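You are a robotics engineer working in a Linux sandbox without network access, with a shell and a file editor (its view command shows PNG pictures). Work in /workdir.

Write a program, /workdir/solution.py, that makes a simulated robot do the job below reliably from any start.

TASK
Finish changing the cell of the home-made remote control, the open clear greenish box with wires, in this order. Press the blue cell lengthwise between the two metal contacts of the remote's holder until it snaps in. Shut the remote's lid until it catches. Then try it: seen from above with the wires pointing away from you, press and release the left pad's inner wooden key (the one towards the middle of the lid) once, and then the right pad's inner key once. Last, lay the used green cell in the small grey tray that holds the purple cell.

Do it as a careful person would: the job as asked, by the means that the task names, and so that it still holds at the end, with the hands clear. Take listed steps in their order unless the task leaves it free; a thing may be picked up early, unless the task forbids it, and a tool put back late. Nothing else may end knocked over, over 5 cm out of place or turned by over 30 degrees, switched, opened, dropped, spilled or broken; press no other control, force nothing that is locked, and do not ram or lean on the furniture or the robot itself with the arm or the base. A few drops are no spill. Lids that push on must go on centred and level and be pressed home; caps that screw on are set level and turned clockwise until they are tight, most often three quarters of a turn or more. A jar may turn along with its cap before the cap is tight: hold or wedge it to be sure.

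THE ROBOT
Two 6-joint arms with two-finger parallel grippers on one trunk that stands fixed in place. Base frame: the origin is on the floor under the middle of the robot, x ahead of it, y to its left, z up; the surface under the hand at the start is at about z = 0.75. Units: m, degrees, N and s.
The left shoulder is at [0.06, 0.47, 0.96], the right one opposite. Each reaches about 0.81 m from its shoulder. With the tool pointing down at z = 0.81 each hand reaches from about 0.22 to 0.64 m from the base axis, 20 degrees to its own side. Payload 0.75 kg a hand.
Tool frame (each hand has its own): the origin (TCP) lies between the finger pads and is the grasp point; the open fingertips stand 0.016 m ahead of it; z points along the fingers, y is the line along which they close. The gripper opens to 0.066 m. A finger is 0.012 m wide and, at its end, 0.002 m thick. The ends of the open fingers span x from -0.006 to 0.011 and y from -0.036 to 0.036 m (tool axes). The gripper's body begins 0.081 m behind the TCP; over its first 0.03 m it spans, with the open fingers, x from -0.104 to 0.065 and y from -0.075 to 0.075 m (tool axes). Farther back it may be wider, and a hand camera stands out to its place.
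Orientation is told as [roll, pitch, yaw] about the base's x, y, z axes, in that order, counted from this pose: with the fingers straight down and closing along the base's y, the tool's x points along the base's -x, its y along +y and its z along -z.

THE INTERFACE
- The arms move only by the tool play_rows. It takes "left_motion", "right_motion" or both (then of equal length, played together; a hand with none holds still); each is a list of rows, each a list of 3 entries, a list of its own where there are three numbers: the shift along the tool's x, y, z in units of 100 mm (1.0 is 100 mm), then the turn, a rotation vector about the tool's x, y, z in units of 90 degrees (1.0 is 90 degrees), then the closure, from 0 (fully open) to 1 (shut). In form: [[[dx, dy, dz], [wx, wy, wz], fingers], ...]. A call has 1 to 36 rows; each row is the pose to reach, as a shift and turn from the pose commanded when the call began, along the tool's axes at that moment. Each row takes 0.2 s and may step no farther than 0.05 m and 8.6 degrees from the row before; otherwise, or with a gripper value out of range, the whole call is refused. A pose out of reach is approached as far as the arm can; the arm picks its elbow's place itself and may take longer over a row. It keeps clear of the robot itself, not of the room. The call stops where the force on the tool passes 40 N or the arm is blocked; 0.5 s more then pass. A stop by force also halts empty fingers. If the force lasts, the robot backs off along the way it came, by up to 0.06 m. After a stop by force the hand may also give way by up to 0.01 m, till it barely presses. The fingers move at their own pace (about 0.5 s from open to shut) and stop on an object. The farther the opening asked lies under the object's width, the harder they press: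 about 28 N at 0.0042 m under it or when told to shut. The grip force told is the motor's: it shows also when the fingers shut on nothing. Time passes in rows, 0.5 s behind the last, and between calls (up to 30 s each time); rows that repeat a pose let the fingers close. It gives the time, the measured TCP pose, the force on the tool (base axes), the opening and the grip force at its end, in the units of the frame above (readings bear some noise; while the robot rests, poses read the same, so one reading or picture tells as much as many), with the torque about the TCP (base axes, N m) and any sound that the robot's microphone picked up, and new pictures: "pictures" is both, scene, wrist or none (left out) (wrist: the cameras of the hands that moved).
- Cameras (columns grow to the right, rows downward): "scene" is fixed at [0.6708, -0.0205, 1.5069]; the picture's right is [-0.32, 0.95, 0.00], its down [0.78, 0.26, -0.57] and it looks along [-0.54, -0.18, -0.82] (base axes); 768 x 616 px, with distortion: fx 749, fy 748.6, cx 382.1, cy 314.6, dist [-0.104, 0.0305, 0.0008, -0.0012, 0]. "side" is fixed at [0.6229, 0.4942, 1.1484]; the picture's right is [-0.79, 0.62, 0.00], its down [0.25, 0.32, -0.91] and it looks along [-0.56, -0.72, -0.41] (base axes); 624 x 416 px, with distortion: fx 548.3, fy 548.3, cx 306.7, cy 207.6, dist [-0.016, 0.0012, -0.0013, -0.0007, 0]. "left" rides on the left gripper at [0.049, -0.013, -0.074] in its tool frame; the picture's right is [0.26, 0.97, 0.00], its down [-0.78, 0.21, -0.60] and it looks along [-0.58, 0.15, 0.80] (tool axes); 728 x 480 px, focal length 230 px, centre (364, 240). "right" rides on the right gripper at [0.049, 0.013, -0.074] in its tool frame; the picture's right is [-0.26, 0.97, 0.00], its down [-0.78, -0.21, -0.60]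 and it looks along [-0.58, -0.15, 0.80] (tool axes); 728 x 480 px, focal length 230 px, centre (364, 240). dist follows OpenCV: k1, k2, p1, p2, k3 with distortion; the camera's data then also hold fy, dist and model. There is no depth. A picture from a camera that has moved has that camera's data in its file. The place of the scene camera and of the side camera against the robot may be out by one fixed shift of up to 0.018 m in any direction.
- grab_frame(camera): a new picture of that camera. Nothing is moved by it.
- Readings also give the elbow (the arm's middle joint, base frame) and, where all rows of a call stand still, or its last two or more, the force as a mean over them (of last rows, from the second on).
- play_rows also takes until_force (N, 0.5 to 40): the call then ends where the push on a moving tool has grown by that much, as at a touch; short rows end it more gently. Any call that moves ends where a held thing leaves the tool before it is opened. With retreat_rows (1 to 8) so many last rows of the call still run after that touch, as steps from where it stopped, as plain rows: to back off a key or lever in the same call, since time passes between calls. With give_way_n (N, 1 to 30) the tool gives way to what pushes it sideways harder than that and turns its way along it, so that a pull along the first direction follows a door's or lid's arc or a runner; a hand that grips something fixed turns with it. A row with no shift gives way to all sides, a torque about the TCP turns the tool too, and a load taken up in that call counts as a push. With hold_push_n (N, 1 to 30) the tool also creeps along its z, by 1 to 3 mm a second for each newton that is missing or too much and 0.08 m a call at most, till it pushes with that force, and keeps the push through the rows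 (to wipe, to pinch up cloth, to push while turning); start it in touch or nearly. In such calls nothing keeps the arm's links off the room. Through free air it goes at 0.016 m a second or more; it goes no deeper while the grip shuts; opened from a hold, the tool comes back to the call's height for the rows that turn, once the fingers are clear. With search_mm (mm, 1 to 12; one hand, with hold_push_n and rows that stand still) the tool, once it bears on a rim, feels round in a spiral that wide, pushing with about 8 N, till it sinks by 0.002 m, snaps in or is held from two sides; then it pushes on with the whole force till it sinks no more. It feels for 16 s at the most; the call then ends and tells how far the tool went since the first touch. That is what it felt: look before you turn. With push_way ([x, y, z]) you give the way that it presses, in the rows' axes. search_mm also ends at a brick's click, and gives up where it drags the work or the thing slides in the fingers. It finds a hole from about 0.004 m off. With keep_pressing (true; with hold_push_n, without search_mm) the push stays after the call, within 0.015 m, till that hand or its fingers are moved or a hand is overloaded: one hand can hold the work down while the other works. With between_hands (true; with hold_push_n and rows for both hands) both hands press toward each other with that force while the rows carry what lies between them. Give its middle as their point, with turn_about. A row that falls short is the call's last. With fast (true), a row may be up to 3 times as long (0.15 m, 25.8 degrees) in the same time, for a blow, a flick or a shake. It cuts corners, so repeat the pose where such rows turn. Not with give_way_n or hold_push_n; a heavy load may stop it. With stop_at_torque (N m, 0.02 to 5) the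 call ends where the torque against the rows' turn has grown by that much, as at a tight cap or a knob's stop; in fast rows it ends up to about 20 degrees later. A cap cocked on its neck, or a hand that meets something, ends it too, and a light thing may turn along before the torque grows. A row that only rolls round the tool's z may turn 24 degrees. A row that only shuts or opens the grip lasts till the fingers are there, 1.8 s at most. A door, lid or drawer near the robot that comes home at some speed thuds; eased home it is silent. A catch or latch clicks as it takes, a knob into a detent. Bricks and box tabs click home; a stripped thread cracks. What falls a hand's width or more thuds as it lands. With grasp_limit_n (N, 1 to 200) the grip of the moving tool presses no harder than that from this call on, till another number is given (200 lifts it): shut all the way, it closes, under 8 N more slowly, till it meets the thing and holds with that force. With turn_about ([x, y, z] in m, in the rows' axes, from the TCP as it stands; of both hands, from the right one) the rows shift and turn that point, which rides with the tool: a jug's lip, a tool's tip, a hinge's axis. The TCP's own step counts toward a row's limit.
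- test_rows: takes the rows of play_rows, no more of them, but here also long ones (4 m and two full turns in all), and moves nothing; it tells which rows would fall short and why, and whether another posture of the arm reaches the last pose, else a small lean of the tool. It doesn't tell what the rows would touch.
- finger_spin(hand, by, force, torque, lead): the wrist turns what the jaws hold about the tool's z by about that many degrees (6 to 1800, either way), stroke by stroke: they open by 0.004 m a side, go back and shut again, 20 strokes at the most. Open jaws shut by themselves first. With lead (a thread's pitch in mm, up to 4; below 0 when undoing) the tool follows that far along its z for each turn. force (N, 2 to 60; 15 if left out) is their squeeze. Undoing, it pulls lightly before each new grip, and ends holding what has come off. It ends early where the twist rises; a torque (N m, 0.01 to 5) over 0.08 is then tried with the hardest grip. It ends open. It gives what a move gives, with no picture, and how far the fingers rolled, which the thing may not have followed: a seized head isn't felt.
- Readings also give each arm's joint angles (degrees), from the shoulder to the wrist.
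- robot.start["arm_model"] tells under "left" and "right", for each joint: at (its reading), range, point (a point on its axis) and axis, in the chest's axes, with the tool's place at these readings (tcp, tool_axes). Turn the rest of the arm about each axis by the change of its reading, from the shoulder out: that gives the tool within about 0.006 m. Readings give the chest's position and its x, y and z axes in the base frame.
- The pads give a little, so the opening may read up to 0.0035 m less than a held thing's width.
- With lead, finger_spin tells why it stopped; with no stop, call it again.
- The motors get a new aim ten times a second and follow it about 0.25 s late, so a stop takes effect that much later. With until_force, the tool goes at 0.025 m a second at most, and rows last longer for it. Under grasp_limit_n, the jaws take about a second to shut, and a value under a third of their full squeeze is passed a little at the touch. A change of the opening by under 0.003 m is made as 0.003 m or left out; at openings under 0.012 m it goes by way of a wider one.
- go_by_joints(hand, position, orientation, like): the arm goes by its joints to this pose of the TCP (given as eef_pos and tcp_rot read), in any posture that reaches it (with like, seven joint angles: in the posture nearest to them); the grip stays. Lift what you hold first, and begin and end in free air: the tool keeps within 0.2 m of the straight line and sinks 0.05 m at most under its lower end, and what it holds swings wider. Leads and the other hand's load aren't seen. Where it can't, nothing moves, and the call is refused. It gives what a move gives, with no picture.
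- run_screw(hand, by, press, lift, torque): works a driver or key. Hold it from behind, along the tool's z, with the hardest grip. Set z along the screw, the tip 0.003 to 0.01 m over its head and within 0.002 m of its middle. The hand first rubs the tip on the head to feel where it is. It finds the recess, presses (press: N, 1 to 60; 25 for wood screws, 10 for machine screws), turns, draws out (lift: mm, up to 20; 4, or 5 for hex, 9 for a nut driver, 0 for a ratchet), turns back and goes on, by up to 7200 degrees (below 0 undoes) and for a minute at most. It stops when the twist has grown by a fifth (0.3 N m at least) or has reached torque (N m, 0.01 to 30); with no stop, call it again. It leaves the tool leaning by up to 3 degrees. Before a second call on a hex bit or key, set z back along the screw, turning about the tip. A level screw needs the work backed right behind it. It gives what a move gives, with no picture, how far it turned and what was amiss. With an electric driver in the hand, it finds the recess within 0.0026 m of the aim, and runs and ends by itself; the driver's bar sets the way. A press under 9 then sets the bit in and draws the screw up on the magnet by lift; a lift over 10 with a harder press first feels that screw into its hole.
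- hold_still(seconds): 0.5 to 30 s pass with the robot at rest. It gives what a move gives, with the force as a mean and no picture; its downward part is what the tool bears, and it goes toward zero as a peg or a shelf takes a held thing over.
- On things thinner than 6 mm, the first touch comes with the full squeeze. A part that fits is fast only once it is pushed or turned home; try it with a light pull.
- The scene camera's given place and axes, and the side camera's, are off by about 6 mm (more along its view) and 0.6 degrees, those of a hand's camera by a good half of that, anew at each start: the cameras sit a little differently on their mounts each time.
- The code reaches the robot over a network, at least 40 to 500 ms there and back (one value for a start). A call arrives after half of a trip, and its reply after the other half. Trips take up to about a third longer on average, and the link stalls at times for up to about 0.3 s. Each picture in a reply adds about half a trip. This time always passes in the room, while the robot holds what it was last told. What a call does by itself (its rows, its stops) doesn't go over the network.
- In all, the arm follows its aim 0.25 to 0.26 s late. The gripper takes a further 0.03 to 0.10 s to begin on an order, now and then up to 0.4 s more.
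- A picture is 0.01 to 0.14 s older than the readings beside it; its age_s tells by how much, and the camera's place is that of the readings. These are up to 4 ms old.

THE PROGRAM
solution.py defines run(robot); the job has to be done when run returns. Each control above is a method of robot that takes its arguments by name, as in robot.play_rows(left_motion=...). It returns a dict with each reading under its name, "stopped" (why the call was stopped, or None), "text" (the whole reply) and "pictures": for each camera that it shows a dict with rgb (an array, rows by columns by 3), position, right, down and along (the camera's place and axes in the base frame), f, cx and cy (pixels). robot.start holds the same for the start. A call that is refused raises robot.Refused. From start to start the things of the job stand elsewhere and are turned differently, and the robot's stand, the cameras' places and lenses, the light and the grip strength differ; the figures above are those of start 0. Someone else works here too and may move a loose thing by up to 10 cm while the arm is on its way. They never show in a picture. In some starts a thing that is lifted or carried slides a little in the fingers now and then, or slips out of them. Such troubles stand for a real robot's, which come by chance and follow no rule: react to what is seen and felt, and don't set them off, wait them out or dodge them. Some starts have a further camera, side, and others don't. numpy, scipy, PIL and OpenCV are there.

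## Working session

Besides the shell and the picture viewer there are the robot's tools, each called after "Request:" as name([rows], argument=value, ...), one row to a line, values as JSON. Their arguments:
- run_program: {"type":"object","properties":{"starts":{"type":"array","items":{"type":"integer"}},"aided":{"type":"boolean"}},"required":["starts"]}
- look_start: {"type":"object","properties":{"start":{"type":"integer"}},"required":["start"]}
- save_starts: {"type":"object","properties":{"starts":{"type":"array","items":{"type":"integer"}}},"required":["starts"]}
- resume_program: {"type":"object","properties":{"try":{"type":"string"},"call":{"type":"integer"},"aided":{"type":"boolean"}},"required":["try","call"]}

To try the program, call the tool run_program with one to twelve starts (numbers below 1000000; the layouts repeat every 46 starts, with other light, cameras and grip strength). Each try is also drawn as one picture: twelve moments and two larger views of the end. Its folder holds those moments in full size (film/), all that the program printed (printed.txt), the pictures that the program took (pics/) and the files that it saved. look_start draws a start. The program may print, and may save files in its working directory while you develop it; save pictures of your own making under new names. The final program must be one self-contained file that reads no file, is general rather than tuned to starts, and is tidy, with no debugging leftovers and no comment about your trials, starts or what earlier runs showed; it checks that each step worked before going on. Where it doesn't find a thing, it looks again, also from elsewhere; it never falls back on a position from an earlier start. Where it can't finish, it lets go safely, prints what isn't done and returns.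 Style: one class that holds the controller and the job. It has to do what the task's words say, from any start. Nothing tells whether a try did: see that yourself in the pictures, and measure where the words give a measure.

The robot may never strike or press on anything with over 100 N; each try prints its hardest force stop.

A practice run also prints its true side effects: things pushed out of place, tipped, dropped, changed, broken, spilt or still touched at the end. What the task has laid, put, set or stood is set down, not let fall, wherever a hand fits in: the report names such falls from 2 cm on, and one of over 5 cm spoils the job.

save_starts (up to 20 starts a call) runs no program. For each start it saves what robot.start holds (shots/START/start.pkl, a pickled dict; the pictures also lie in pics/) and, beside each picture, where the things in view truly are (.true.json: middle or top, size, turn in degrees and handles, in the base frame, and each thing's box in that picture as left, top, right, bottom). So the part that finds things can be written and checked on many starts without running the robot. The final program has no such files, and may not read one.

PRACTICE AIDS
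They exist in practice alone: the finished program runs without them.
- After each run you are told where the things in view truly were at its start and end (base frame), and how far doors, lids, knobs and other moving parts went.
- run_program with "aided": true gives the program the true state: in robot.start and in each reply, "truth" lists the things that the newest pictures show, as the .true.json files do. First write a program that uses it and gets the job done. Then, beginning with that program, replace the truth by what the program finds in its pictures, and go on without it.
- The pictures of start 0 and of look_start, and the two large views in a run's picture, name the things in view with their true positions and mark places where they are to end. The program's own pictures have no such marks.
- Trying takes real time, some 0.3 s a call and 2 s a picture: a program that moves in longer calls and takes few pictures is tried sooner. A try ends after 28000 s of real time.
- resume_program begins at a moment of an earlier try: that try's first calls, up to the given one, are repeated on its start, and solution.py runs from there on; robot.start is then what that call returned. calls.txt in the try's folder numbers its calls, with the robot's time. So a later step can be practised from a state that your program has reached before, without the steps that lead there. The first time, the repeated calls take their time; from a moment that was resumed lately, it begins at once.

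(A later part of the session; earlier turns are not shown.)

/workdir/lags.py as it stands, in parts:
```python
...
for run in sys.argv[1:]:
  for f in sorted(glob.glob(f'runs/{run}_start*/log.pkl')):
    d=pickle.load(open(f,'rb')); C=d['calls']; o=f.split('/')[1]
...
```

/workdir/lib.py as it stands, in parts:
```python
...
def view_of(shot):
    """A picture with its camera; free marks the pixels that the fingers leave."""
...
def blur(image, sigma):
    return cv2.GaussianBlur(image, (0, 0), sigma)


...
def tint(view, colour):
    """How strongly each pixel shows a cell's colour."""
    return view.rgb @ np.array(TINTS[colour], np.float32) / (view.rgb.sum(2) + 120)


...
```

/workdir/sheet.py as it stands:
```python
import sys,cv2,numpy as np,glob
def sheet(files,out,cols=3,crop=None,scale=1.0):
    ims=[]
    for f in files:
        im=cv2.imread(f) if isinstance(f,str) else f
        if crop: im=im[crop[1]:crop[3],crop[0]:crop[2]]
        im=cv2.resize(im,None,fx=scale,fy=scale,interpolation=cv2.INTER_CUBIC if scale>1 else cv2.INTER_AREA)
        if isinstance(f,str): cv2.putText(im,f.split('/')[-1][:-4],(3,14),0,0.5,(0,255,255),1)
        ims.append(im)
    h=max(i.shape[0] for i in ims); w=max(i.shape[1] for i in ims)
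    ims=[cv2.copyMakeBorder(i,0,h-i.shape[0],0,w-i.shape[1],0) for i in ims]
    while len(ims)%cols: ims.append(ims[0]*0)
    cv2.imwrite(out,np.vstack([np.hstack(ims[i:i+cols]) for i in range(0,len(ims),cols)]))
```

View /workdir/runs/083_start645/film.png

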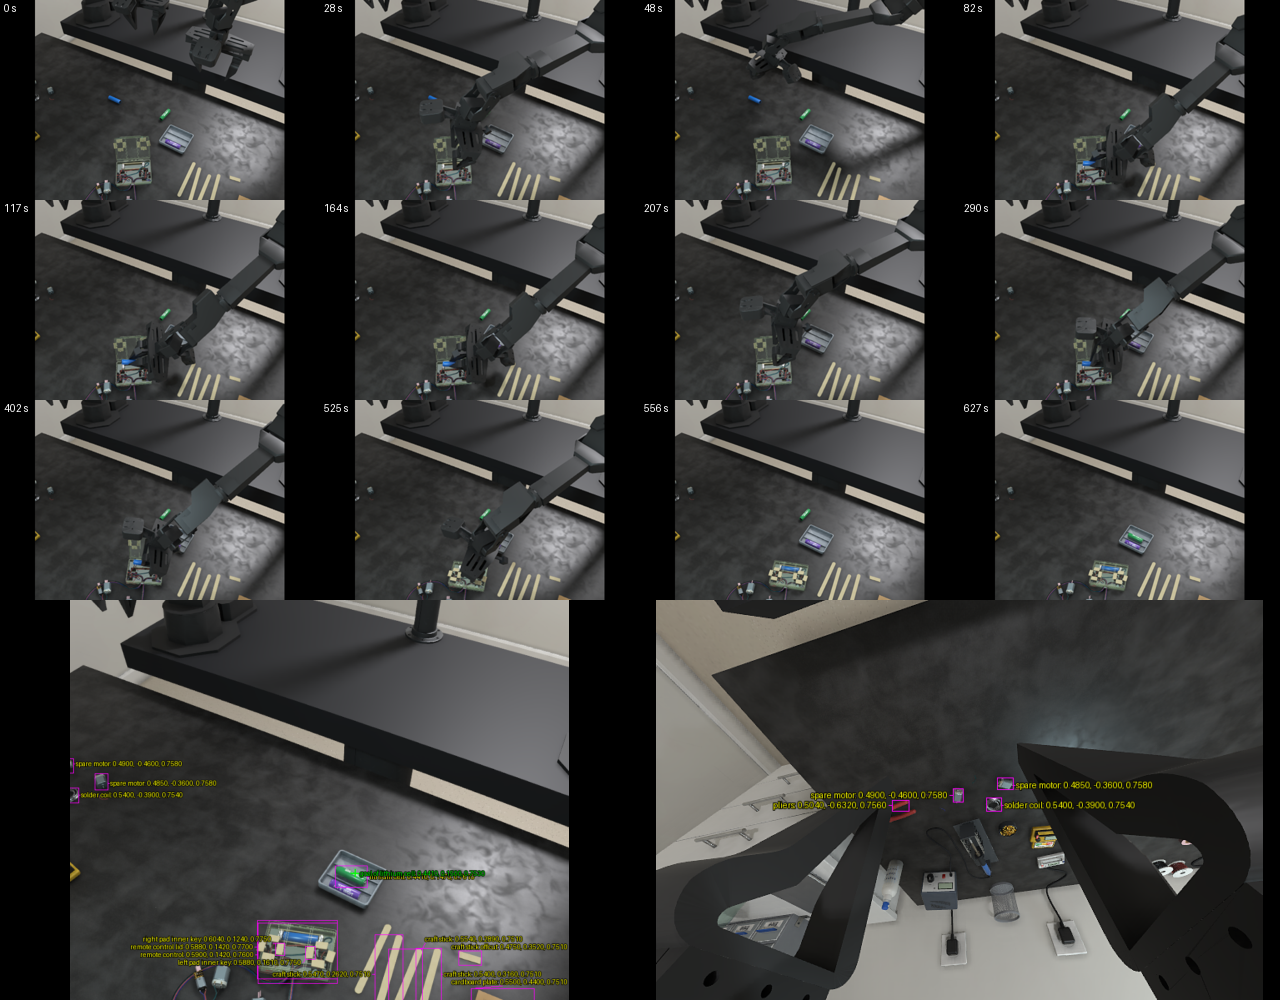

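```bash
cd /workdir; cat > endsheet.py <<'E'
import sys,glob,json,cv2,numpy as np
from lib import *
from sheet import sheet
def load(f):
    j=json.load(open(f[:-4]+'.json')); j['rgb']=cv2.imread(f)[...,::-1]; return view_of(j)
tiles=[]
for run in sys.argv[1:]:
  for d in sorted(glob.glob(f'runs/{run}_start*')):
    fs=[f for f in sorted(glob.glob(d+'/pics/*.png')) if 'left' in f or 'right' in f]
    best=(0,None,None)
    for f in fs[-22:]:
        v=load(f); t=(blur(tint(v,'blue'),1)>0.07).astype(np.uint8)
        n,lab,st,c=cv2.connectedComponentsWithStats(t)
        for k in range(1,n):
            m=v.rgb[lab==k].mean(0)
            if st[k,4]>best[0] and 195<360*rgb_to_hsv(*m)[0]<230 and st[k,4]<6000 and 120<c[k][0]<610 and c[k][1]<330: best=(st[k,4],f,c[k])
    im=cv2.imread(best[1]); t=cv2.getRectSubPix(im,(250,190),(float(best[2][0]),float(best[2][1])))
    t=np.clip((t/255.)**0.75*255,0,255).astype(np.uint8)
    cv2.putText(t,d[5:]+' '+best[1].split('/')[-1][:3],(3,14),0,.5,(0,255,255),1); tiles.append(t)
sheet(tiles,'v/a.png',6)
E
python endsheet.py 082 083
```

```text
(no output)
```

View /workdir/v/a.png

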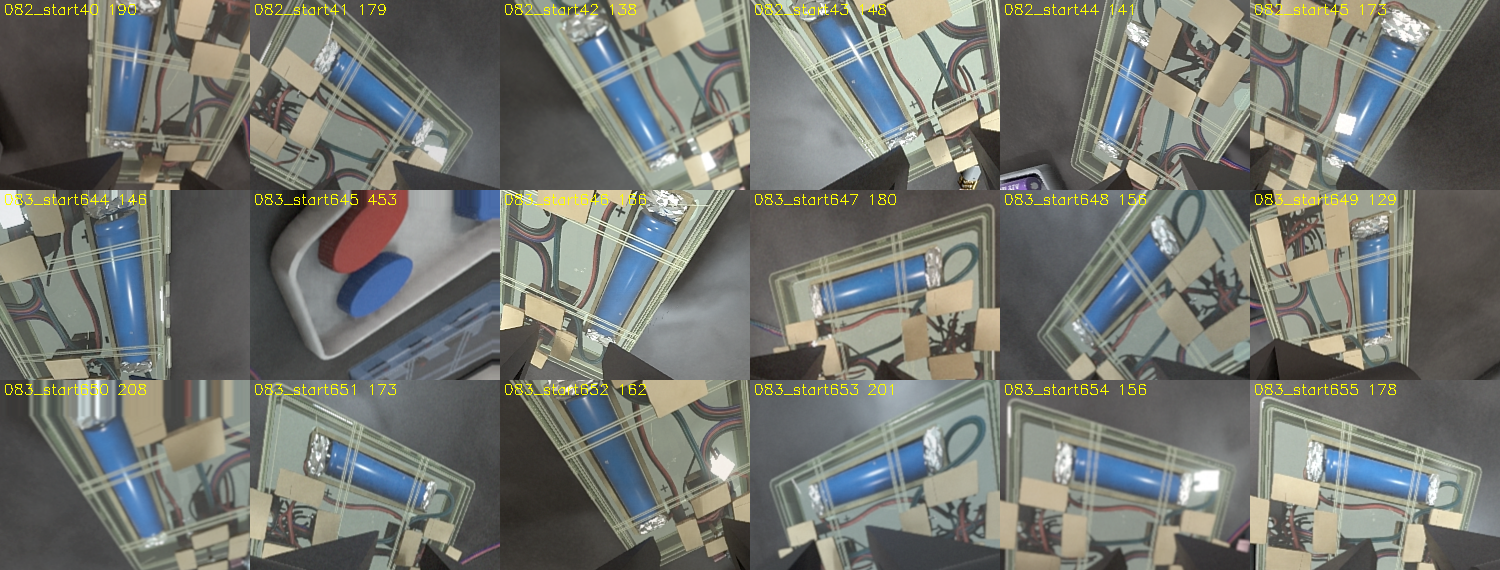

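Request:
run_program(starts=[656,657,658,659,660,661,662,663,664,665,666,667])

```text
start 656: the program ran to its end; ended at 275 s after 199 calls; force stops 0; side effects: none; picture: runs/084_start656/film.png
truly, at the start (base frame, m): remote control middle [0.391, -0.203, 0.76], turned -87.0 degrees; remote control lid middle [0.33, -0.205, 0.792], turned to 120.2 degrees (shut 0.0, open 125.0); left pad inner key middle [0.321, -0.188, 0.795], slid to -0.0 (shut 0.0, open 0.002); right pad inner key middle [0.322, -0.228, 0.797], slid to -0.0 (shut 0.0, open 0.002); lithium cell middle [0.273, -0.023, 0.757], turned 107.0 degrees; cell tray top [0.34, 0.05, 0.753], turned -90.0 degrees; lithium cell middle [0.364, 0.05, 0.761], turned -89.0 degrees; cell tray middle [0.34, 0.05, 0.757], turned -90.0 degrees; right pad forward key middle [0.316, -0.241, 0.809], slid to -0.0 (shut 0.0, open 0.002); right pad outer key middle [0.324, -0.253, 0.796], slid to -0.0 (shut 0.0, open 0.002); left pad outer key middle [0.319, -0.16, 0.797], slid to -0.0 (shut 0.0, open 0.002); left pad forward key middle [0.314, -0.175, 0.808], slid to -0.0 (shut 0.0, open 0.002); right pad reverse key middle [0.33, -0.24, 0.785], slid to -0.0 (shut 0.0, open 0.002); left pad reverse key middle [0.327, -0.173, 0.785], slid to -0.0 (shut 0.0, open 0.002); craft stick middle [0.44, 0.135, 0.751], turned -87.0 degrees; spare motor shaft middle [0.394, -0.444, 0.758], turned to -0.0 degrees (shut 0.0, open 360.0)
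truly, at the end (base frame, m): remote control middle [0.425, -0.211, 0.76], turned -87.0 degrees; remote control lid middle [0.424, -0.21, 0.77], turned to -0.0 degrees (shut 0.0, open 125.0); left pad inner key middle [0.429, -0.192, 0.775], slid to -0.0 (shut 0.0, open 0.002); right pad inner key middle [0.433, -0.232, 0.775], slid to -0.0 (shut 0.0, open 0.002); lithium cell middle [0.337, 0.052, 0.761], turned 89.0 degrees; cell tray top [0.341, 0.05, 0.753], turned -90.0 degrees; spare motor middle [0.385, -0.46, 0.758], turned -30.0 degrees; spare motor shaft middle [0.394, -0.444, 0.758], turned to -0.0 degrees (shut 0.0, open 360.0); craft stick offcut middle [0.375, 0.45, 0.751], turned -18.0 degrees; solder coil middle [0.44, -0.49, 0.754], turned -90.0 degrees; spare motor middle [0.39, -0.56, 0.758], turned -110.0 degrees; cardboard plate middle [0.45, 0.34, 0.751], turned -86.0 degrees; near gear motor flag middle [0.419, -0.297, 0.755], turned to 0.0 degrees (shut 0.0, open 360.0); cardboard plate middle [0.45, 0.52, 0.751], turned -97.0 degrees; craft stick offcut middle [0.375, 0.252, 0.751], turned 10.0 degrees; near gear motor middle [0.442, -0.294, 0.755], turned 99.0 degrees
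truly, parts that move: remote control lid turns from 0 (shut) to 125 (open) degrees: 120.2 at the start, -0 to 121.7 on the way, -0 at the end; left pad inner key slides from 0 (shut) to 2 (open) mm: -0 at the start, -0 to 1.5 on the way, -0 at the end; right pad inner key slides from 0 (shut) to 2 (open) mm: -0 at the start, -0 to 1.5 on the way, -0 at the end; right pad forward key slides from 0 (shut) to 2 (open) mm: -0 at the start, -0 to -0 on the way, -0 at the end; right pad outer key slides from 0 (shut) to 2 (open) mm: -0 at the start, -0 to -0 on the way, -0 at the end; left pad outer key slides from 0 (shut) to 2 (open) mm: -0 at the start, -0 to -0 on the way, -0 at the end; left pad forward key slides from 0 (shut) to 2 (open) mm: -0 at the start, -0 to -0 on the way, -0 at the end; right pad reverse key slides from 0 (shut) to 2 (open) mm: -0 at the start, -0 to -0 on the way, -0 at the end
The job is done.

start 657: the program ran to its end; ended at 220 s after 154 calls; force stops 0; side effects: none; picture: runs/084_start657/film.png
truly, at the start (base frame, m): remote control middle [0.389, -0.119, 0.76], turned -3.0 degrees; remote control lid middle [0.385, -0.18, 0.792], turned to 120.2 degrees (shut 0.0, open 125.0); left pad inner key middle [0.367, -0.187, 0.795], slid to -0.0 (shut 0.0, open 0.002); right pad inner key middle [0.407, -0.19, 0.797], slid to -0.0 (shut 0.0, open 0.002); lithium cell middle [0.248, 0.044, 0.757], turned 22.0 degrees; cell tray top [0.34, 0.1, 0.753], turned -90.0 degrees; left pad forward key middle [0.353, -0.193, 0.808], slid to -0.0 (shut 0.0, open 0.002); right pad forward key middle [0.42, -0.197, 0.809], slid to -0.0 (shut 0.0, open 0.002); left pad outer key middle [0.339, -0.186, 0.797],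 slid to -0.0 (shut 0.0, open 0.002); right pad outer key middle [0.432, -0.191, 0.796], slid to -0.0 (shut 0.0, open 0.002); left pad reverse key middle [0.353, -0.18, 0.785], slid to -0.0 (shut 0.0, open 0.002); right pad reverse key middle [0.419, -0.184, 0.785], slid to -0.0 (shut 0.0, open 0.002); spare motor middle [0.385, -0.41, 0.758], turned -30.0 degrees; lithium cell middle [0.3, -0.17, 0.757], turned -90.0 degrees; lithium cell middle [0.364, 0.1, 0.761], turned -89.0 degrees; cell tray middle [0.34, 0.1, 0.757], turned -90.0 degrees
truly, at the end (base frame, m): remote control middle [0.383, -0.109, 0.76], turned -4.0 degrees; remote control lid middle [0.382, -0.11, 0.77], turned to -0.0 degrees (shut 0.0, open 125.0); left pad inner key middle [0.365, -0.102, 0.775], slid to -0.0 (shut 0.0, open 0.002); right pad inner key middle [0.406, -0.103, 0.775], slid to -0.0 (shut 0.0, open 0.002); lithium cell middle [0.34, 0.1, 0.761], turned 90.0 degrees; cell tray top [0.34, 0.1, 0.753], turned -90.0 degrees; spare motor middle [0.385, -0.41, 0.758], turned -30.0 degrees; craft stick offcut middle [0.375, 0.5, 0.751], turned -18.0 degrees; spare motor middle [0.39, -0.51, 0.758], turned -110.0 degrees; solder coil middle [0.44, -0.44, 0.754], turned -90.0 degrees; craft stick offcut middle [0.375, 0.302, 0.751], turned 10.0 degrees; cardboard plate middle [0.45, 0.39, 0.751], turned -86.0 degrees; craft stick middle [0.44, 0.266, 0.751], turned -82.0 degrees; cardboard plate middle [0.45, 0.57, 0.751], turned -97.0 degrees; brass tip cleaner middle [0.525, -0.415, 0.761], turned -90.0 degrees; craft stick middle [0.454, 0.239, 0.751], turned -87.0 degrees
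truly, parts that move: remote control lid turns from 0 (shut) to 125 (open) degrees: 120.2 at the start, -0 to 122.3 on the way, -0 at the end; left pad inner key slides from 0 (shut) to 2 (open) mm: -0 at the start, -0 to 1.5 on the way, -0 at the end; right pad inner key slides from 0 (shut) to 2 (open) mm: -0 at the start, -0 to 1.5 on the way, -0 at the end; left pad forward key slides from 0 (shut) to 2 (open) mm: -0 at the start, -0 to -0 on the way, -0 at the end; right pad forward key slides from 0 (shut) to 2 (open) mm: -0 at the start, -0 to -0 on the way, -0 at the end; left pad outer key slides from 0 (shut) to 2 (open) mm: -0 at the start, -0 to -0 on the way, -0 at the end; right pad outer key slides from 0 (shut) to 2 (open) mm: -0 at the start, -0 to -0 on the way, -0 at the end; left pad reverse key slides from 0 (shut) to 2 (open) mm: -0 at the start, -0 to -0 on the way, -0 at the end
The job is done.

start 658: the program ran to its end; ended at 293 s after 204 calls; force stops 0; side effects: none; picture: runs/084_start658/film.png
truly, at the start (base frame, m): remote control middle [0.422, -0.072, 0.76], turned 149.0 degrees; remote control lid middle [0.454, -0.02, 0.792], turned to 120.3 degrees (shut 0.0, open 125.0); left pad inner key middle [0.473, -0.022, 0.795], slid to -0.0 (shut 0.0, open 0.002); right pad inner key middle [0.439, -0.001, 0.797], slid to -0.0 (shut 0.0, open 0.002); lithium cell middle [0.268, -0.047, 0.757], turned 114.0 degrees; cell tray top [0.34, 0.05, 0.753], turned -90.0 degrees; green and black wire middle [0.373, -0.183, 0.756]; blue and red wire middle [0.373, -0.183, 0.755]; test button middle [0.581, -0.392, 0.765], slid to -0.0 (shut 0.0, open 0.002); cell tester middle [0.585, -0.372, 0.762],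 turned -98.0 degrees; lithium cell middle [0.3, -0.22, 0.757], turned -90.0 degrees; spare motor middle [0.385, -0.46, 0.758], turned -30.0 degrees; far small motor middle [0.365, -0.146, 0.758], turned -32.0 degrees; brass tip cleaner middle [0.525, -0.465, 0.761], turned -90.0 degrees; solder coil middle [0.44, -0.49, 0.754], turned -90.0 degrees; far gear motor middle [0.344, -0.143, 0.755], turned -40.0 degrees
truly, at the end (base frame, m): remote control middle [0.417, -0.073, 0.76], turned 151.0 degrees; remote control lid middle [0.418, -0.072, 0.77], turned to -0.0 degrees (shut 0.0, open 125.0); left pad inner key middle [0.43, -0.086, 0.775], slid to -0.0 (shut 0.0, open 0.002); right pad inner key middle [0.394, -0.068, 0.775], slid to -0.0 (shut 0.0, open 0.002); lithium cell middle [0.349, 0.039, 0.761], turned -88.0 degrees; cell tray top [0.348, 0.038, 0.753], turned -89.0 degrees; spare motor middle [0.385, -0.46, 0.758], turned -30.0 degrees; craft stick offcut middle [0.375, 0.45, 0.751], turned -18.0 degrees; wire snippet middle [0.41, -0.43, 0.751], turned -70.0 degrees; solder coil middle [0.44, -0.49, 0.754], turned -90.0 degrees; spare motor middle [0.39, -0.56, 0.758], turned -110.0 degrees; cardboard plate middle [0.45, 0.34, 0.751], turned -86.0 degrees; craft stick offcut middle [0.375, 0.252, 0.751], turned 10.0 degrees; cardboard plate middle [0.45, 0.52, 0.751], turned -97.0 degrees; brass tip cleaner middle [0.525, -0.465, 0.761], turned -90.0 degrees; craft stick offcut middle [0.525, 0.435, 0.751], turned -75.0 degrees
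truly, parts that move: remote control lid turns from 0 (shut) to 125 (open) degrees: 120.3 at the start, -0 to 121.6 on the way, -0 at the end; left pad inner key slides from 0 (shut) to 2 (open) mm: -0 at the start, -0 to 1.5 on the way, -0 at the end; right pad inner key slides from 0 (shut) to 2 (open) mm: -0 at the start, -0 to 1.5 on the way, -0 at the end; test button slides from 0 (shut) to 2 (open) mm: -0 at the start, -0 to -0 on the way, -0 at the end; right pad forward key slides from 0 (shut) to 2 (open) mm: -0 at the start, -0 to -0 on the way, -0 at the end; right pad outer key slides from 0 (shut) to 2 (open) mm: -0 at the start, -0 to -0 on the way, -0 at the end; right pad reverse key slides from 0 (shut) to 2 (open) mm: -0 at the start, -0 to -0 on the way, -0 at the end; left pad forward key slides from 0 (shut) to 2 (open) mm: -0 at the start, -0 to -0 on the way, -0 at the end
Setback: the green cell does not lie in the tray.
The job is done.

start 659: the program ran to its end; ended at 316 s after 224 calls; force stops 0; side effects: none; picture: runs/084_start659/film.png
truly, at the start (base frame, m): remote control middle [0.501, 0.025, 0.76], turned 6.0 degrees; remote control lid middle [0.506, -0.036, 0.792], turned to 120.2 degrees (shut 0.0, open 125.0); left pad inner key middle [0.49, -0.045, 0.795], slid to -0.0 (shut 0.0, open 0.002); right pad inner key middle [0.53, -0.042, 0.797], slid to -0.0 (shut 0.0, open 0.002); lithium cell middle [0.349, 0.096, 0.757], turned 30.0 degrees; cell tray top [0.44, 0.15, 0.753], turned -90.0 degrees; left pad forward key middle [0.477, -0.054, 0.808], slid to -0.0 (shut 0.0, open 0.002); left pad outer key middle [0.462, -0.049, 0.797], slid to -0.0 (shut 0.0, open 0.002); cell tray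 middle [0.44, 0.15, 0.757], turned -90.0 degrees; lithium cell middle [0.4, -0.12, 0.757], turned -90.0 degrees; lithium cell middle [0.464, 0.15, 0.761], turned -89.0 degrees; left pad reverse key middle [0.475, -0.041, 0.785], slid to -0.0 (shut 0.0, open 0.002); far small motor middle [0.503, 0.118, 0.758], turned -176.0 degrees; far small motor flag middle [0.503, 0.113, 0.758], turned to -0.0 degrees (shut 0.0, open 360.0); right pad forward key middle [0.543, -0.047, 0.809], slid to -0.0 (shut 0.0, open 0.002); far gear motor middle [0.521, 0.129, 0.755], turned 176.0 degrees
truly, at the end (base frame, m): remote control middle [0.493, 0.029, 0.76], turned 4.0 degrees; remote control lid middle [0.492, 0.028, 0.77], turned to -0.0 degrees (shut 0.0, open 125.0); left pad inner key middle [0.474, 0.033, 0.775], slid to -0.0 (shut 0.0, open 0.002); right pad inner key middle [0.514, 0.038, 0.775], slid to -0.0 (shut 0.0, open 0.002); lithium cell middle [0.438, 0.148, 0.761], turned -90.0 degrees; cell tray top [0.44, 0.15, 0.753], turned -90.0 degrees; craft stick offcut middle [0.475, 0.352, 0.751], turned 10.0 degrees; spare motor middle [0.49, -0.46, 0.758], turned -110.0 degrees; spare motor middle [0.485, -0.36, 0.758], turned -30.0 degrees; craft stick offcut middle [0.475, 0.55, 0.751], turned -18.0 degrees; solder coil middle [0.54, -0.39, 0.754], turned -90.0 degrees; cardboard plate middle [0.55, 0.44, 0.751], turned -86.0 degrees; craft stick middle [0.54, 0.316, 0.751], turned -82.0 degrees; pliers middle [0.504, -0.632, 0.756], turned -78.0 degrees; craft stick middle [0.554, 0.289, 0.751], turned -87.0 degrees; craft stick middle [0.547, 0.262, 0.751], turned -80.0 degrees
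truly, parts that move: remote control lid turns from 0 (shut) to 125 (open) degrees: 120.2 at the start, -0 to 121.9 on the way, -0 at the end; left pad inner key slides from 0 (shut) to 2 (open) mm: -0 at the start, -0 to 1.5 on the way, -0 at the end; right pad inner key slides from 0 (shut) to 2 (open) mm: -0 at the start, -0 to 1.5 on the way, -0 at the end; left pad forward key slides from 0 (shut) to 2 (open) mm: -0 at the start, -0 to -0 on the way, -0 at the end; left pad outer key slides from 0 (shut) to 2 (open) mm: -0 at the start, -0 to -0 on the way, -0 at the end; left pad reverse key slides from 0 (shut) to 2 (open) mm: -0 at the start, -0 to -0 on the way, -0 at the end; far small motor flag turns from 0 (shut) to 360 (open) degrees: -0 at the start, -0 to 44037 on the way, 44037 at the end; right pad forward key slides from 0 (shut) to 2 (open) mm: -0 at the start, -0 to -0 on the way, -0 at the end
Setback: the blue cell has slid in the fingers.
The job is done.

start 660: the program ran to its end; ended at 634 s after 355 calls; force stops 0; side effects: none; picture: runs/084_start660/film.png
truly, at the start (base frame, m): remote control middle [0.555, 0.03, 0.76], turned -169.0 degrees; remote control lid middle [0.544, 0.09, 0.792], turned to 120.2 degrees (shut 0.0, open 125.0); left pad inner key middle [0.559, 0.101, 0.795], slid to -0.0 (shut 0.0, open 0.002); right pad inner key middle [0.519, 0.094, 0.797], slid to -0.0 (shut 0.0, open 0.002); lithium cell middle [0.314, -0.003, 0.757], turned -3.0 degrees; cell tray top [0.39, 0.1, 0.753], turned -90.0 degrees; lithium cell middle [0.35, -0.17, 0.757], turned -90.0 degrees; near gear motor flag middle [0.463, -0.014, 0.755], turned to 0.0 degrees (shut 0.0, open 360.0); near gear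 motor middle [0.475, -0.033, 0.755], turned 32.0 degrees; near small motor middle [0.493, -0.025, 0.758], turned 14.0 degrees; near small motor flag middle [0.492, -0.02, 0.758], turned to -0.0 degrees (shut 0.0, open 360.0); right pad forward key middle [0.506, 0.098, 0.809], slid to -0.0 (shut 0.0, open 0.002); craft stick offcut middle [0.425, 0.302, 0.751], turned 10.0 degrees; right pad outer key middle [0.495, 0.089, 0.796], slid to -0.0 (shut 0.0, open 0.002); lithium cell middle [0.414, 0.1, 0.761], turned -89.0 degrees; cell tray middle [0.39, 0.1, 0.757], turned -90.0 degrees
truly, at the end (base frame, m): remote control middle [0.545, 0.029, 0.76], turned -173.0 degrees; remote control lid middle [0.546, 0.031, 0.77], turned to -0.0 degrees (shut 0.0, open 125.0); left pad inner key middle [0.564, 0.027, 0.775], slid to -0.0 (shut 0.0, open 0.002); right pad inner key middle [0.524, 0.02, 0.775], slid to -0.0 (shut 0.0, open 0.002); lithium cell middle [0.391, 0.096, 0.761], turned -90.0 degrees; cell tray top [0.39, 0.1, 0.753], turned -90.0 degrees; spare motor middle [0.435, -0.41, 0.758], turned -30.0 degrees; spare motor middle [0.44, -0.51, 0.758], turned -110.0 degrees; craft stick offcut middle [0.425, 0.5, 0.751], turned -18.0 degrees; craft stick offcut middle [0.425, 0.302, 0.751], turned 10.0 degrees; solder coil middle [0.49, -0.44, 0.754], turned -90.0 degrees; cardboard plate middle [0.5, 0.39, 0.751], turned -86.0 degrees; craft stick middle [0.49, 0.266, 0.751], turned -82.0 degrees; cardboard plate middle [0.5, 0.57, 0.751], turned -97.0 degrees; brass tip cleaner middle [0.575, -0.415, 0.761], turned -90.0 degrees; craft stick middle [0.504, 0.239, 0.751], turned -87.0 degrees
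truly, parts that move: remote control lid turns from 0 (shut) to 125 (open) degrees: 120.2 at the start, -0 to 125 on the way, -0 at the end; left pad inner key slides from 0 (shut) to 2 (open) mm: -0 at the start, -0 to 1.5 on the way, -0 at the end; right pad inner key slides from 0 (shut) to 2 (open) mm: -0 at the start, -0 to 1.5 on the way, -0 at the end; near gear motor flag turns from 0 (shut) to 360 (open) degrees: 0 at the start, 0 to 0 on the way, 0 at the end; near small motor flag turns from 0 (shut) to 360 (open) degrees: -0 at the start, -0 to 56185 on the way, 56185 at the end; right pad forward key slides from 0 (shut) to 2 (open) mm: -0 at the start, -0 to -0 on the way, -0 at the end; right pad outer key slides from 0 (shut) to 2 (open) mm: -0 at the start, -0 to -0 on the way, -0 at the end; test button slides from 0 (shut) to 2 (open) mm: -0 at the start, -0 to -0 on the way, -0 at the end
Setback: the left arm was stopped (stopped in row 2 (left hand): the held thing left the tool; the commanded pose is now the measured one).
Setback: the blue cell is not where it was.
Setback: the left arm was stopped (stopped in row 1 (left hand): the held thing left the tool; the commanded pose is now the measured one).
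The job is done.

start 661: the program ran to its end; ended at 258 s after 171 calls; force stops 0; side effects: none; picture: runs/084_start661/film.png
truly, at the start (base frame, m): remote control middle [0.428, 0.038, 0.76], turned 9.0 degrees; remote control lid middle [0.436, -0.023, 0.792], turned to 120.2 degrees (shut 0.0, open 125.0); left pad inner key middle [0.42, -0.033, 0.795], slid to -0.0 (shut 0.0, open 0.002); right pad inner key middle [0.46, -0.028, 0.797], slid to -0.0 (shut 0.0, open 0.002); lithium cell middle [0.28, 0.076, 0.757], turned 19.0 degrees; cell tray top [0.34, 0.15, 0.753], turned -90.0 degrees; lithium cell middle [0.364, 0.15, 0.761], turned -89.0 degrees; cell tray middle [0.34, 0.15, 0.757], turned -90.0 degrees; far small motor middle [0.426, 0.131, 0.758], turned -173.0 degrees; far small motor flag middle [0.426, 0.126, 0.758], turned to 0.0 degrees (shut 0.0, open 360.0); far gear motor middle [0.444, 0.143, 0.755], turned 179.0 degrees; green and black wire middle [0.444, 0.151, 0.754]; blue and red wire middle [0.444, 0.154, 0.754]; far gear motor flag middle [0.444, 0.12, 0.755], turned to -0.0 degrees (shut 0.0, open 360.0); green and black wire middle [0.456, 0.188, 0.754]; blue and red wire middle [0.457, 0.187, 0.754]
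truly, at the end (base frame, m): remote control middle [0.422, 0.043, 0.76], turned 9.0 degrees; remote control lid middle [0.422, 0.041, 0.77], turned to -0.0 degrees (shut 0.0, open 125.0); left pad inner key middle [0.403, 0.045, 0.775], slid to -0.0 (shut 0.0, open 0.002); right pad inner key middle [0.443, 0.053, 0.775], slid to -0.0 (shut 0.0, open 0.002); lithium cell middle [0.342, 0.146, 0.761], turned -90.0 degrees; cell tray top [0.34, 0.15, 0.753], turned -90.0 degrees; wire snippet middle [0.365, -0.419, 0.751], turned -20.0 degrees; spare motor middle [0.39, -0.46, 0.758], turned -110.0 degrees; spare motor middle [0.385, -0.36, 0.758], turned -30.0 degrees; craft stick offcut middle [0.375, 0.352, 0.751], turned 10.0 degrees; solder coil middle [0.44, -0.39, 0.754], turned -90.0 degrees; cardboard plate middle [0.45, 0.44, 0.751], turned -86.0 degrees; wire snippet middle [0.41, -0.33, 0.751], turned -70.0 degrees; craft stick offcut middle [0.375, 0.55, 0.751], turned -18.0 degrees; craft stick middle [0.44, 0.316, 0.751], turned -82.0 degrees; craft stick middle [0.454, 0.289, 0.751], turned -87.0 degrees
truly, parts that move: remote control lid turns from 0 (shut) to 125 (open) degrees: 120.2 at the start, -0 to 121.8 on the way, -0 at the end; left pad inner key slides from 0 (shut) to 2 (open) mm: -0 at the start, -0 to 1.5 on the way, -0 at the end; right pad inner key slides from 0 (shut) to 2 (open) mm: -0 at the start, -0 to 1.5 on the way, -0 at the end; far small motor flag turns from 0 (shut) to 360 (open) degrees: 0 at the start, 0 to 48064.5 on the way, 48064.5 at the end; far gear motor flag turns from 0 (shut) to 360 (open) degrees: -0 at the start, -0 to -0 on the way, -0 at the end; left pad forward key slides from 0 (shut) to 2 (open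) mm: -0 at the start, -0 to -0 on the way, -0 at the end; left pad outer key slides from 0 (shut) to 2 (open) mm: -0 at the start, -0 to -0 on the way, -0 at the end; left pad reverse key slides from 0 (shut) to 2 (open) mm: -0 at the start, -0 to -0 on the way, -0 at the end
The job is done.

start 662: the program ran to its end; ended at 229 s after 177 calls; force stops 0; side effects: none; picture: runs/084_start662/film.png
truly, at the start (base frame, m): remote control middle [0.436, -0.162, 0.76], turned -178.0 degrees; remote control lid middle [0.435, -0.101, 0.792], turned to 120.2 degrees (shut 0.0, open 125.0); left pad inner key middle [0.452, -0.093, 0.795], slid to -0.0 (shut 0.0, open 0.002); right pad inner key middle [0.412, -0.093, 0.797], slid to -0.0 (shut 0.0, open 0.002); lithium cell middle [0.293, 0.085, 0.757], turned 83.0 degrees; cell tray top [0.39, 0.1, 0.753], turned -90.0 degrees; right pad forward key middle [0.399, -0.087, 0.809], slid to -0.0 (shut 0.0, open 0.002); green and black wire middle [0.39, -0.308, 0.753]; blue and red wire middle [0.389, -0.307, 0.753]; spare motor middle [0.435, -0.41, 0.758], turned -30.0 degrees; lithium cell middle [0.414, 0.1, 0.761], turned -89.0 degrees; cell tray middle [0.39, 0.1, 0.757], turned -90.0 degrees; far gear motor middle [0.408, -0.264, 0.755], turned -8.0 degrees; right pad outer key middle [0.387, -0.094, 0.796], slid to -0.0 (shut 0.0, open 0.002); far small motor middle [0.427, -0.255, 0.758], turned 0.0 degrees; far small motor flag middle [0.427, -0.25, 0.758], turned to -0.0 degrees (shut 0.0, open 360.0)
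truly, at the end (base frame, m): remote control middle [0.433, -0.161, 0.76], turned -176.0 degrees; remote control lid middle [0.434, -0.16, 0.77], turned to -0.0 degrees (shut 0.0, open 125.0); left pad inner key middle [0.452, -0.165, 0.775], slid to -0.0 (shut 0.0, open 0.002); right pad inner key middle [0.411, -0.169, 0.775], slid to -0.0 (shut 0.0, open 0.002); lithium cell middle [0.388, 0.1, 0.761], turned -90.0 degrees; cell tray top [0.39, 0.1, 0.753], turned -90.0 degrees; spare motor middle [0.435, -0.41, 0.758], turned -30.0 degrees; wire snippet middle [0.415, -0.469, 0.751], turned -20.0 degrees; green and black wire middle [0.389, -0.307, 0.753]; blue and red wire middle [0.388, -0.306, 0.753]; craft stick offcut middle [0.425, 0.5, 0.751], turned -18.0 degrees; spare motor middle [0.44, -0.51, 0.758], turned -110.0 degrees; craft stick offcut middle [0.425, 0.302, 0.751], turned 10.0 degrees; solder coil middle [0.49, -0.44, 0.754], turned -90.0 degrees; far gear motor middle [0.408, -0.264, 0.755], turned -8.0 degrees; cardboard plate middle [0.5, 0.39, 0.751], turned -86.0 degrees
truly, parts that move: remote control lid turns from 0 (shut) to 125 (open) degrees: 120.2 at the start, -0 to 122.1 on the way, -0 at the end; left pad inner key slides from 0 (shut) to 2 (open) mm: -0 at the start, -0 to 1.5 on the way, -0 at the end; right pad inner key slides from 0 (shut) to 2 (open) mm: -0 at the start, -0 to 1.5 on the way, -0 at the end; right pad forward key slides from 0 (shut) to 2 (open) mm: -0 at the start, -0 to -0 on the way, -0 at the end; right pad outer key slides from 0 (shut) to 2 (open) mm: -0 at the start, -0 to -0 on the way, -0 at the end; far small motor flag turns from 0 (shut) to 360 (open) degrees: -0 at the start, -0 to 45855.8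 on the way, 45855.8 at the end; far gear motor flag turns from 0 (shut) to 360 (open) degrees: -0 at the start, -0 to -0 on the way, -0 at the end; left pad forward key slides from 0 (shut) to 2 (open) mm: -0 at the start, -0 to -0 on the way, -0 at the end
The job is done.

start 663: the program ran to its end; ended at 246 s after 174 calls; force stops 0; side effects: none; picture: runs/084_start663/film.png
truly, at the start (base frame, m): remote control middle [0.425, -0.061, 0.76], turned 95.0 degrees; remote control lid middle [0.486, -0.057, 0.792], turned to 120.2 degrees (shut 0.0, open 125.0); left pad inner key middle [0.495, -0.074, 0.795], slid to -0.0 (shut 0.0, open 0.002); right pad inner key middle [0.492, -0.033, 0.797], slid to -0.0 (shut 0.0, open 0.002); lithium cell middle [0.331, 0.044, 0.757], turned -104.0 degrees; cell tray top [0.39, 0.15, 0.753], turned -90.0 degrees; lithium cell middle [0.414, 0.15, 0.761], turned -89.0 degrees; cell tray middle [0.39, 0.15, 0.757], turned -90.0 degrees; near gear motor middle [0.371, 0.025, 0.755], turned -64.0 degrees; near gear motor flag middle [0.391, 0.034, 0.755], turned to 0.0 degrees (shut 0.0, open 360.0); near small motor middle [0.377, 0.005, 0.758], turned -82.0 degrees; near small motor flag middle [0.382, 0.006, 0.758], turned to -0.0 degrees (shut 0.0, open 360.0); lithium cell middle [0.35, -0.12, 0.757], turned -90.0 degrees; right pad outer key middle [0.49, -0.009, 0.796], slid to -0.0 (shut 0.0, open 0.002); right pad forward key middle [0.498, -0.02, 0.809], slid to -0.0 (shut 0.0, open 0.002); far small motor middle [0.332, -0.057, 0.758], turned -86.0 degrees
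truly, at the end (base frame, m): remote control middle [0.418, -0.073, 0.76], turned 93.0 degrees; remote control lid middle [0.419, -0.074, 0.77], turned to -0.0 degrees (shut 0.0, open 125.0); left pad inner key middle [0.413, -0.092, 0.775], slid to -0.0 (shut 0.0, open 0.002); right pad inner key middle [0.41, -0.051, 0.775], slid to -0.0 (shut 0.0, open 0.002); lithium cell middle [0.389, 0.149, 0.761], turned -89.0 degrees; cell tray top [0.39, 0.15, 0.753], turned -90.0 degrees; craft stick offcut middle [0.425, 0.352, 0.751], turned 10.0 degrees; spare motor middle [0.44, -0.46, 0.758], turned -110.0 degrees; spare motor middle [0.435, -0.36, 0.758], turned -30.0 degrees; craft stick offcut middle [0.425, 0.55, 0.751], turned -18.0 degrees; solder coil middle [0.49, -0.39, 0.754], turned -90.0 degrees; cardboard plate middle [0.5, 0.44, 0.751], turned -86.0 degrees; craft stick middle [0.49, 0.316, 0.751], turned -82.0 degrees; craft stick middle [0.504, 0.289, 0.751], turned -87.0 degrees; craft stick middle [0.497, 0.262, 0.751], turned -80.0 degrees; pliers middle [0.454, -0.632, 0.756], turned -78.0 degrees
truly, parts that move: remote control lid turns from 0 (shut) to 125 (open) degrees: 120.2 at the start, -0 to 121.5 on the way, -0 at the end; left pad inner key slides from 0 (shut) to 2 (open) mm: -0 at the start, -0 to 1.5 on the way, -0 at the end; right pad inner key slides from 0 (shut) to 2 (open) mm: -0 at the start, -0 to 1.5 on the way, -0 at the end; near gear motor flag turns from 0 (shut) to 360 (open) degrees: 0 at the start, 0 to 0 on the way, 0 at the end; near small motor flag turns from 0 (shut) to 360 (open) degrees: -0 at the start, -0 to 45076.8 on the way, 45076.8 at the end; right pad outer key slides from 0 (shut) to 2 (open) mm: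 -0 at the start, -0 to -0 on the way, -0 at the end; right pad forward key slides from 0 (shut) to 2 (open) mm: -0 at the start, -0 to -0 on the way, -0 at the end; far small motor flag turns from 0 (shut) to 360 (open) degrees: -0 at the start, -0.1 to 40585.6 on the way, 40585.6 at the end
The job is done.

start 664: the program ran to its end; ended at 315 s after 261 calls; force stops 0; side effects: none; picture: runs/084_start664/film.png
truly, at the start (base frame, m): remote control middle [0.496, 0.079, 0.76], turned 180.0 degrees; remote control lid middle [0.497, 0.14, 0.792], turned to 120.2 degrees (shut 0.0, open 125.0); left pad inner key middle [0.515, 0.148, 0.795], slid to -0.0 (shut 0.0, open 0.002); right pad inner key middle [0.474, 0.149, 0.797], slid to -0.0 (shut 0.0, open 0.002); lithium cell middle [0.248, 0.058, 0.757], turned 126.0 degrees; cell tray top [0.34, 0.15, 0.753], turned -90.0 degrees; lithium cell middle [0.3, -0.12, 0.757], turned -90.0 degrees; right pad forward key middle [0.462, 0.156, 0.809], slid to -0.0 (shut 0.0, open 0.002); near gear motor middle [0.405, 0.033, 0.755], turned 20.0 degrees; craft stick middle [0.44, 0.316, 0.751], turned -82.0 degrees; near gear motor flag middle [0.398, 0.054, 0.755], turned to 0.0 degrees (shut 0.0, open 360.0); craft stick offcut middle [0.375, 0.352, 0.751], turned 10.0 degrees; craft stick middle [0.454, 0.289, 0.751], turned -87.0 degrees; right pad outer key middle [0.45, 0.148, 0.796], slid to -0.0 (shut 0.0, open 0.002); craft stick middle [0.447, 0.262, 0.751], turned -80.0 degrees; near small motor middle [0.426, 0.037, 0.758], turned 2.0 degrees
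truly, at the end (base frame, m): remote control middle [0.479, 0.071, 0.76], turned -173.0 degrees; remote control lid middle [0.479, 0.072, 0.77], turned to -0.0 degrees (shut 0.0, open 125.0); left pad inner key middle [0.498, 0.068, 0.775], slid to -0.0 (shut 0.0, open 0.002); right pad inner key middle [0.458, 0.061, 0.775], slid to -0.0 (shut 0.0, open 0.002); lithium cell middle [0.339, 0.15, 0.761], turned -90.0 degrees; cell tray top [0.34, 0.15, 0.753], turned -90.0 degrees; spare motor middle [0.39, -0.46, 0.758], turned -110.0 degrees; craft stick offcut middle [0.375, 0.352, 0.751], turned 10.0 degrees; spare motor middle [0.385, -0.36, 0.758], turned -30.0 degrees; cardboard plate middle [0.45, 0.44, 0.751], turned -86.0 degrees; craft stick offcut middle [0.375, 0.55, 0.751], turned -18.0 degrees; solder coil middle [0.44, -0.39, 0.754], turned -90.0 degrees; craft stick middle [0.44, 0.316, 0.751], turned -82.0 degrees; craft stick middle [0.454, 0.289, 0.751], turned -87.0 degrees; craft stick middle [0.447, 0.262, 0.751], turned -80.0 degrees; craft stick offcut middle [0.515, 0.345, 0.751], turned -50.0 degrees
truly, parts that move: remote control lid turns from 0 (shut) to 125 (open) degrees: 120.2 at the start, -0 to 124.8 on the way, -0 at the end; left pad inner key slides from 0 (shut) to 2 (open) mm: -0 at the start, -0 to 1.5 on the way, -0 at the end; right pad inner key slides from 0 (shut) to 2 (open) mm: -0 at the start, -0 to 1.5 on the way, -0 at the end; right pad forward key slides from 0 (shut) to 2 (open) mm: -0 at the start, -0 to -0 on the way, -0 at the end; near gear motor flag turns from 0 (shut) to 360 (open) degrees: 0 at the start, 0 to 0 on the way, 0 at the end; right pad outer key slides from 0 (shut) to 2 (open) mm: -0 at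 the start, -0 to -0 on the way, -0 at the end; left pad forward key slides from 0 (shut) to 2 (open) mm: -0 at the start, -0 to -0 on the way, -0 at the end; near small motor flag turns from 0 (shut) to 360 (open) degrees: -0 at the start, -0 to 45466.6 on the way, 45466.6 at the end
The job is done.

start 665: the program ran to its end; ended at 324 s after 199 calls; force stops 0; side effects: none; picture: runs/084_start665/film.png
truly, at the start (base frame, m): remote control middle [0.509, 0.022, 0.76], turned 173.0 degrees; remote control lid middle [0.517, 0.083, 0.792], turned to 120.2 degrees (shut 0.0, open 125.0); left pad inner key middle [0.536, 0.088, 0.795], slid to -0.0 (shut 0.0, open 0.002); right pad inner key middle [0.496, 0.094, 0.797], slid to -0.0 (shut 0.0, open 0.002); lithium cell middle [0.334, 0.005, 0.757], turned 83.0 degrees; cell tray top [0.39, 0.1, 0.753], turned -90.0 degrees; blue and red wire middle [0.44, -0.113, 0.753]; green and black wire middle [0.441, -0.114, 0.753]; blue and red wire middle [0.461, -0.084, 0.753]; green and black wire middle [0.462, -0.082, 0.754]; lithium cell middle [0.35, -0.17, 0.757], turned -90.0 degrees; far gear motor middle [0.465, -0.074, 0.755], turned -17.0 degrees; far small motor middle [0.485, -0.068, 0.758], turned -9.0 degrees; far gear motor flag middle [0.471, -0.053, 0.755], turned to -0.0 degrees (shut 0.0, open 360.0); far small motor flag middle [0.486, -0.063, 0.758], turned to -0.0 degrees (shut 0.0, open 360.0); near gear motor middle [0.413, -0.013, 0.755], turned 13.0 degrees
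truly, at the end (base frame, m): remote control middle [0.502, 0.019, 0.76], turned 173.0 degrees; remote control lid middle [0.503, 0.02, 0.77], turned to -0.0 degrees (shut 0.0, open 125.0); left pad inner key middle [0.52, 0.012, 0.775], slid to -0.0 (shut 0.0, open 0.002); right pad inner key middle [0.479, 0.015, 0.775], slid to -0.0 (shut 0.0, open 0.002); lithium cell middle [0.39, 0.101, 0.761], turned 90.0 degrees; cell tray top [0.39, 0.1, 0.753], turned -90.0 degrees; spare motor middle [0.435, -0.41, 0.758], turned -30.0 degrees; craft stick offcut middle [0.425, 0.5, 0.751], turned -18.0 degrees; spare motor middle [0.44, -0.51, 0.758], turned -110.0 degrees; craft stick offcut middle [0.425, 0.302, 0.751], turned 10.0 degrees; solder coil middle [0.49, -0.44, 0.754], turned -90.0 degrees; cardboard plate middle [0.5, 0.39, 0.751], turned -86.0 degrees; craft stick middle [0.49, 0.266, 0.751], turned -82.0 degrees; cardboard plate middle [0.5, 0.57, 0.751], turned -97.0 degrees; craft stick middle [0.504, 0.239, 0.751], turned -87.0 degrees; brass tip cleaner middle [0.575, -0.415, 0.761], turned -90.0 degrees
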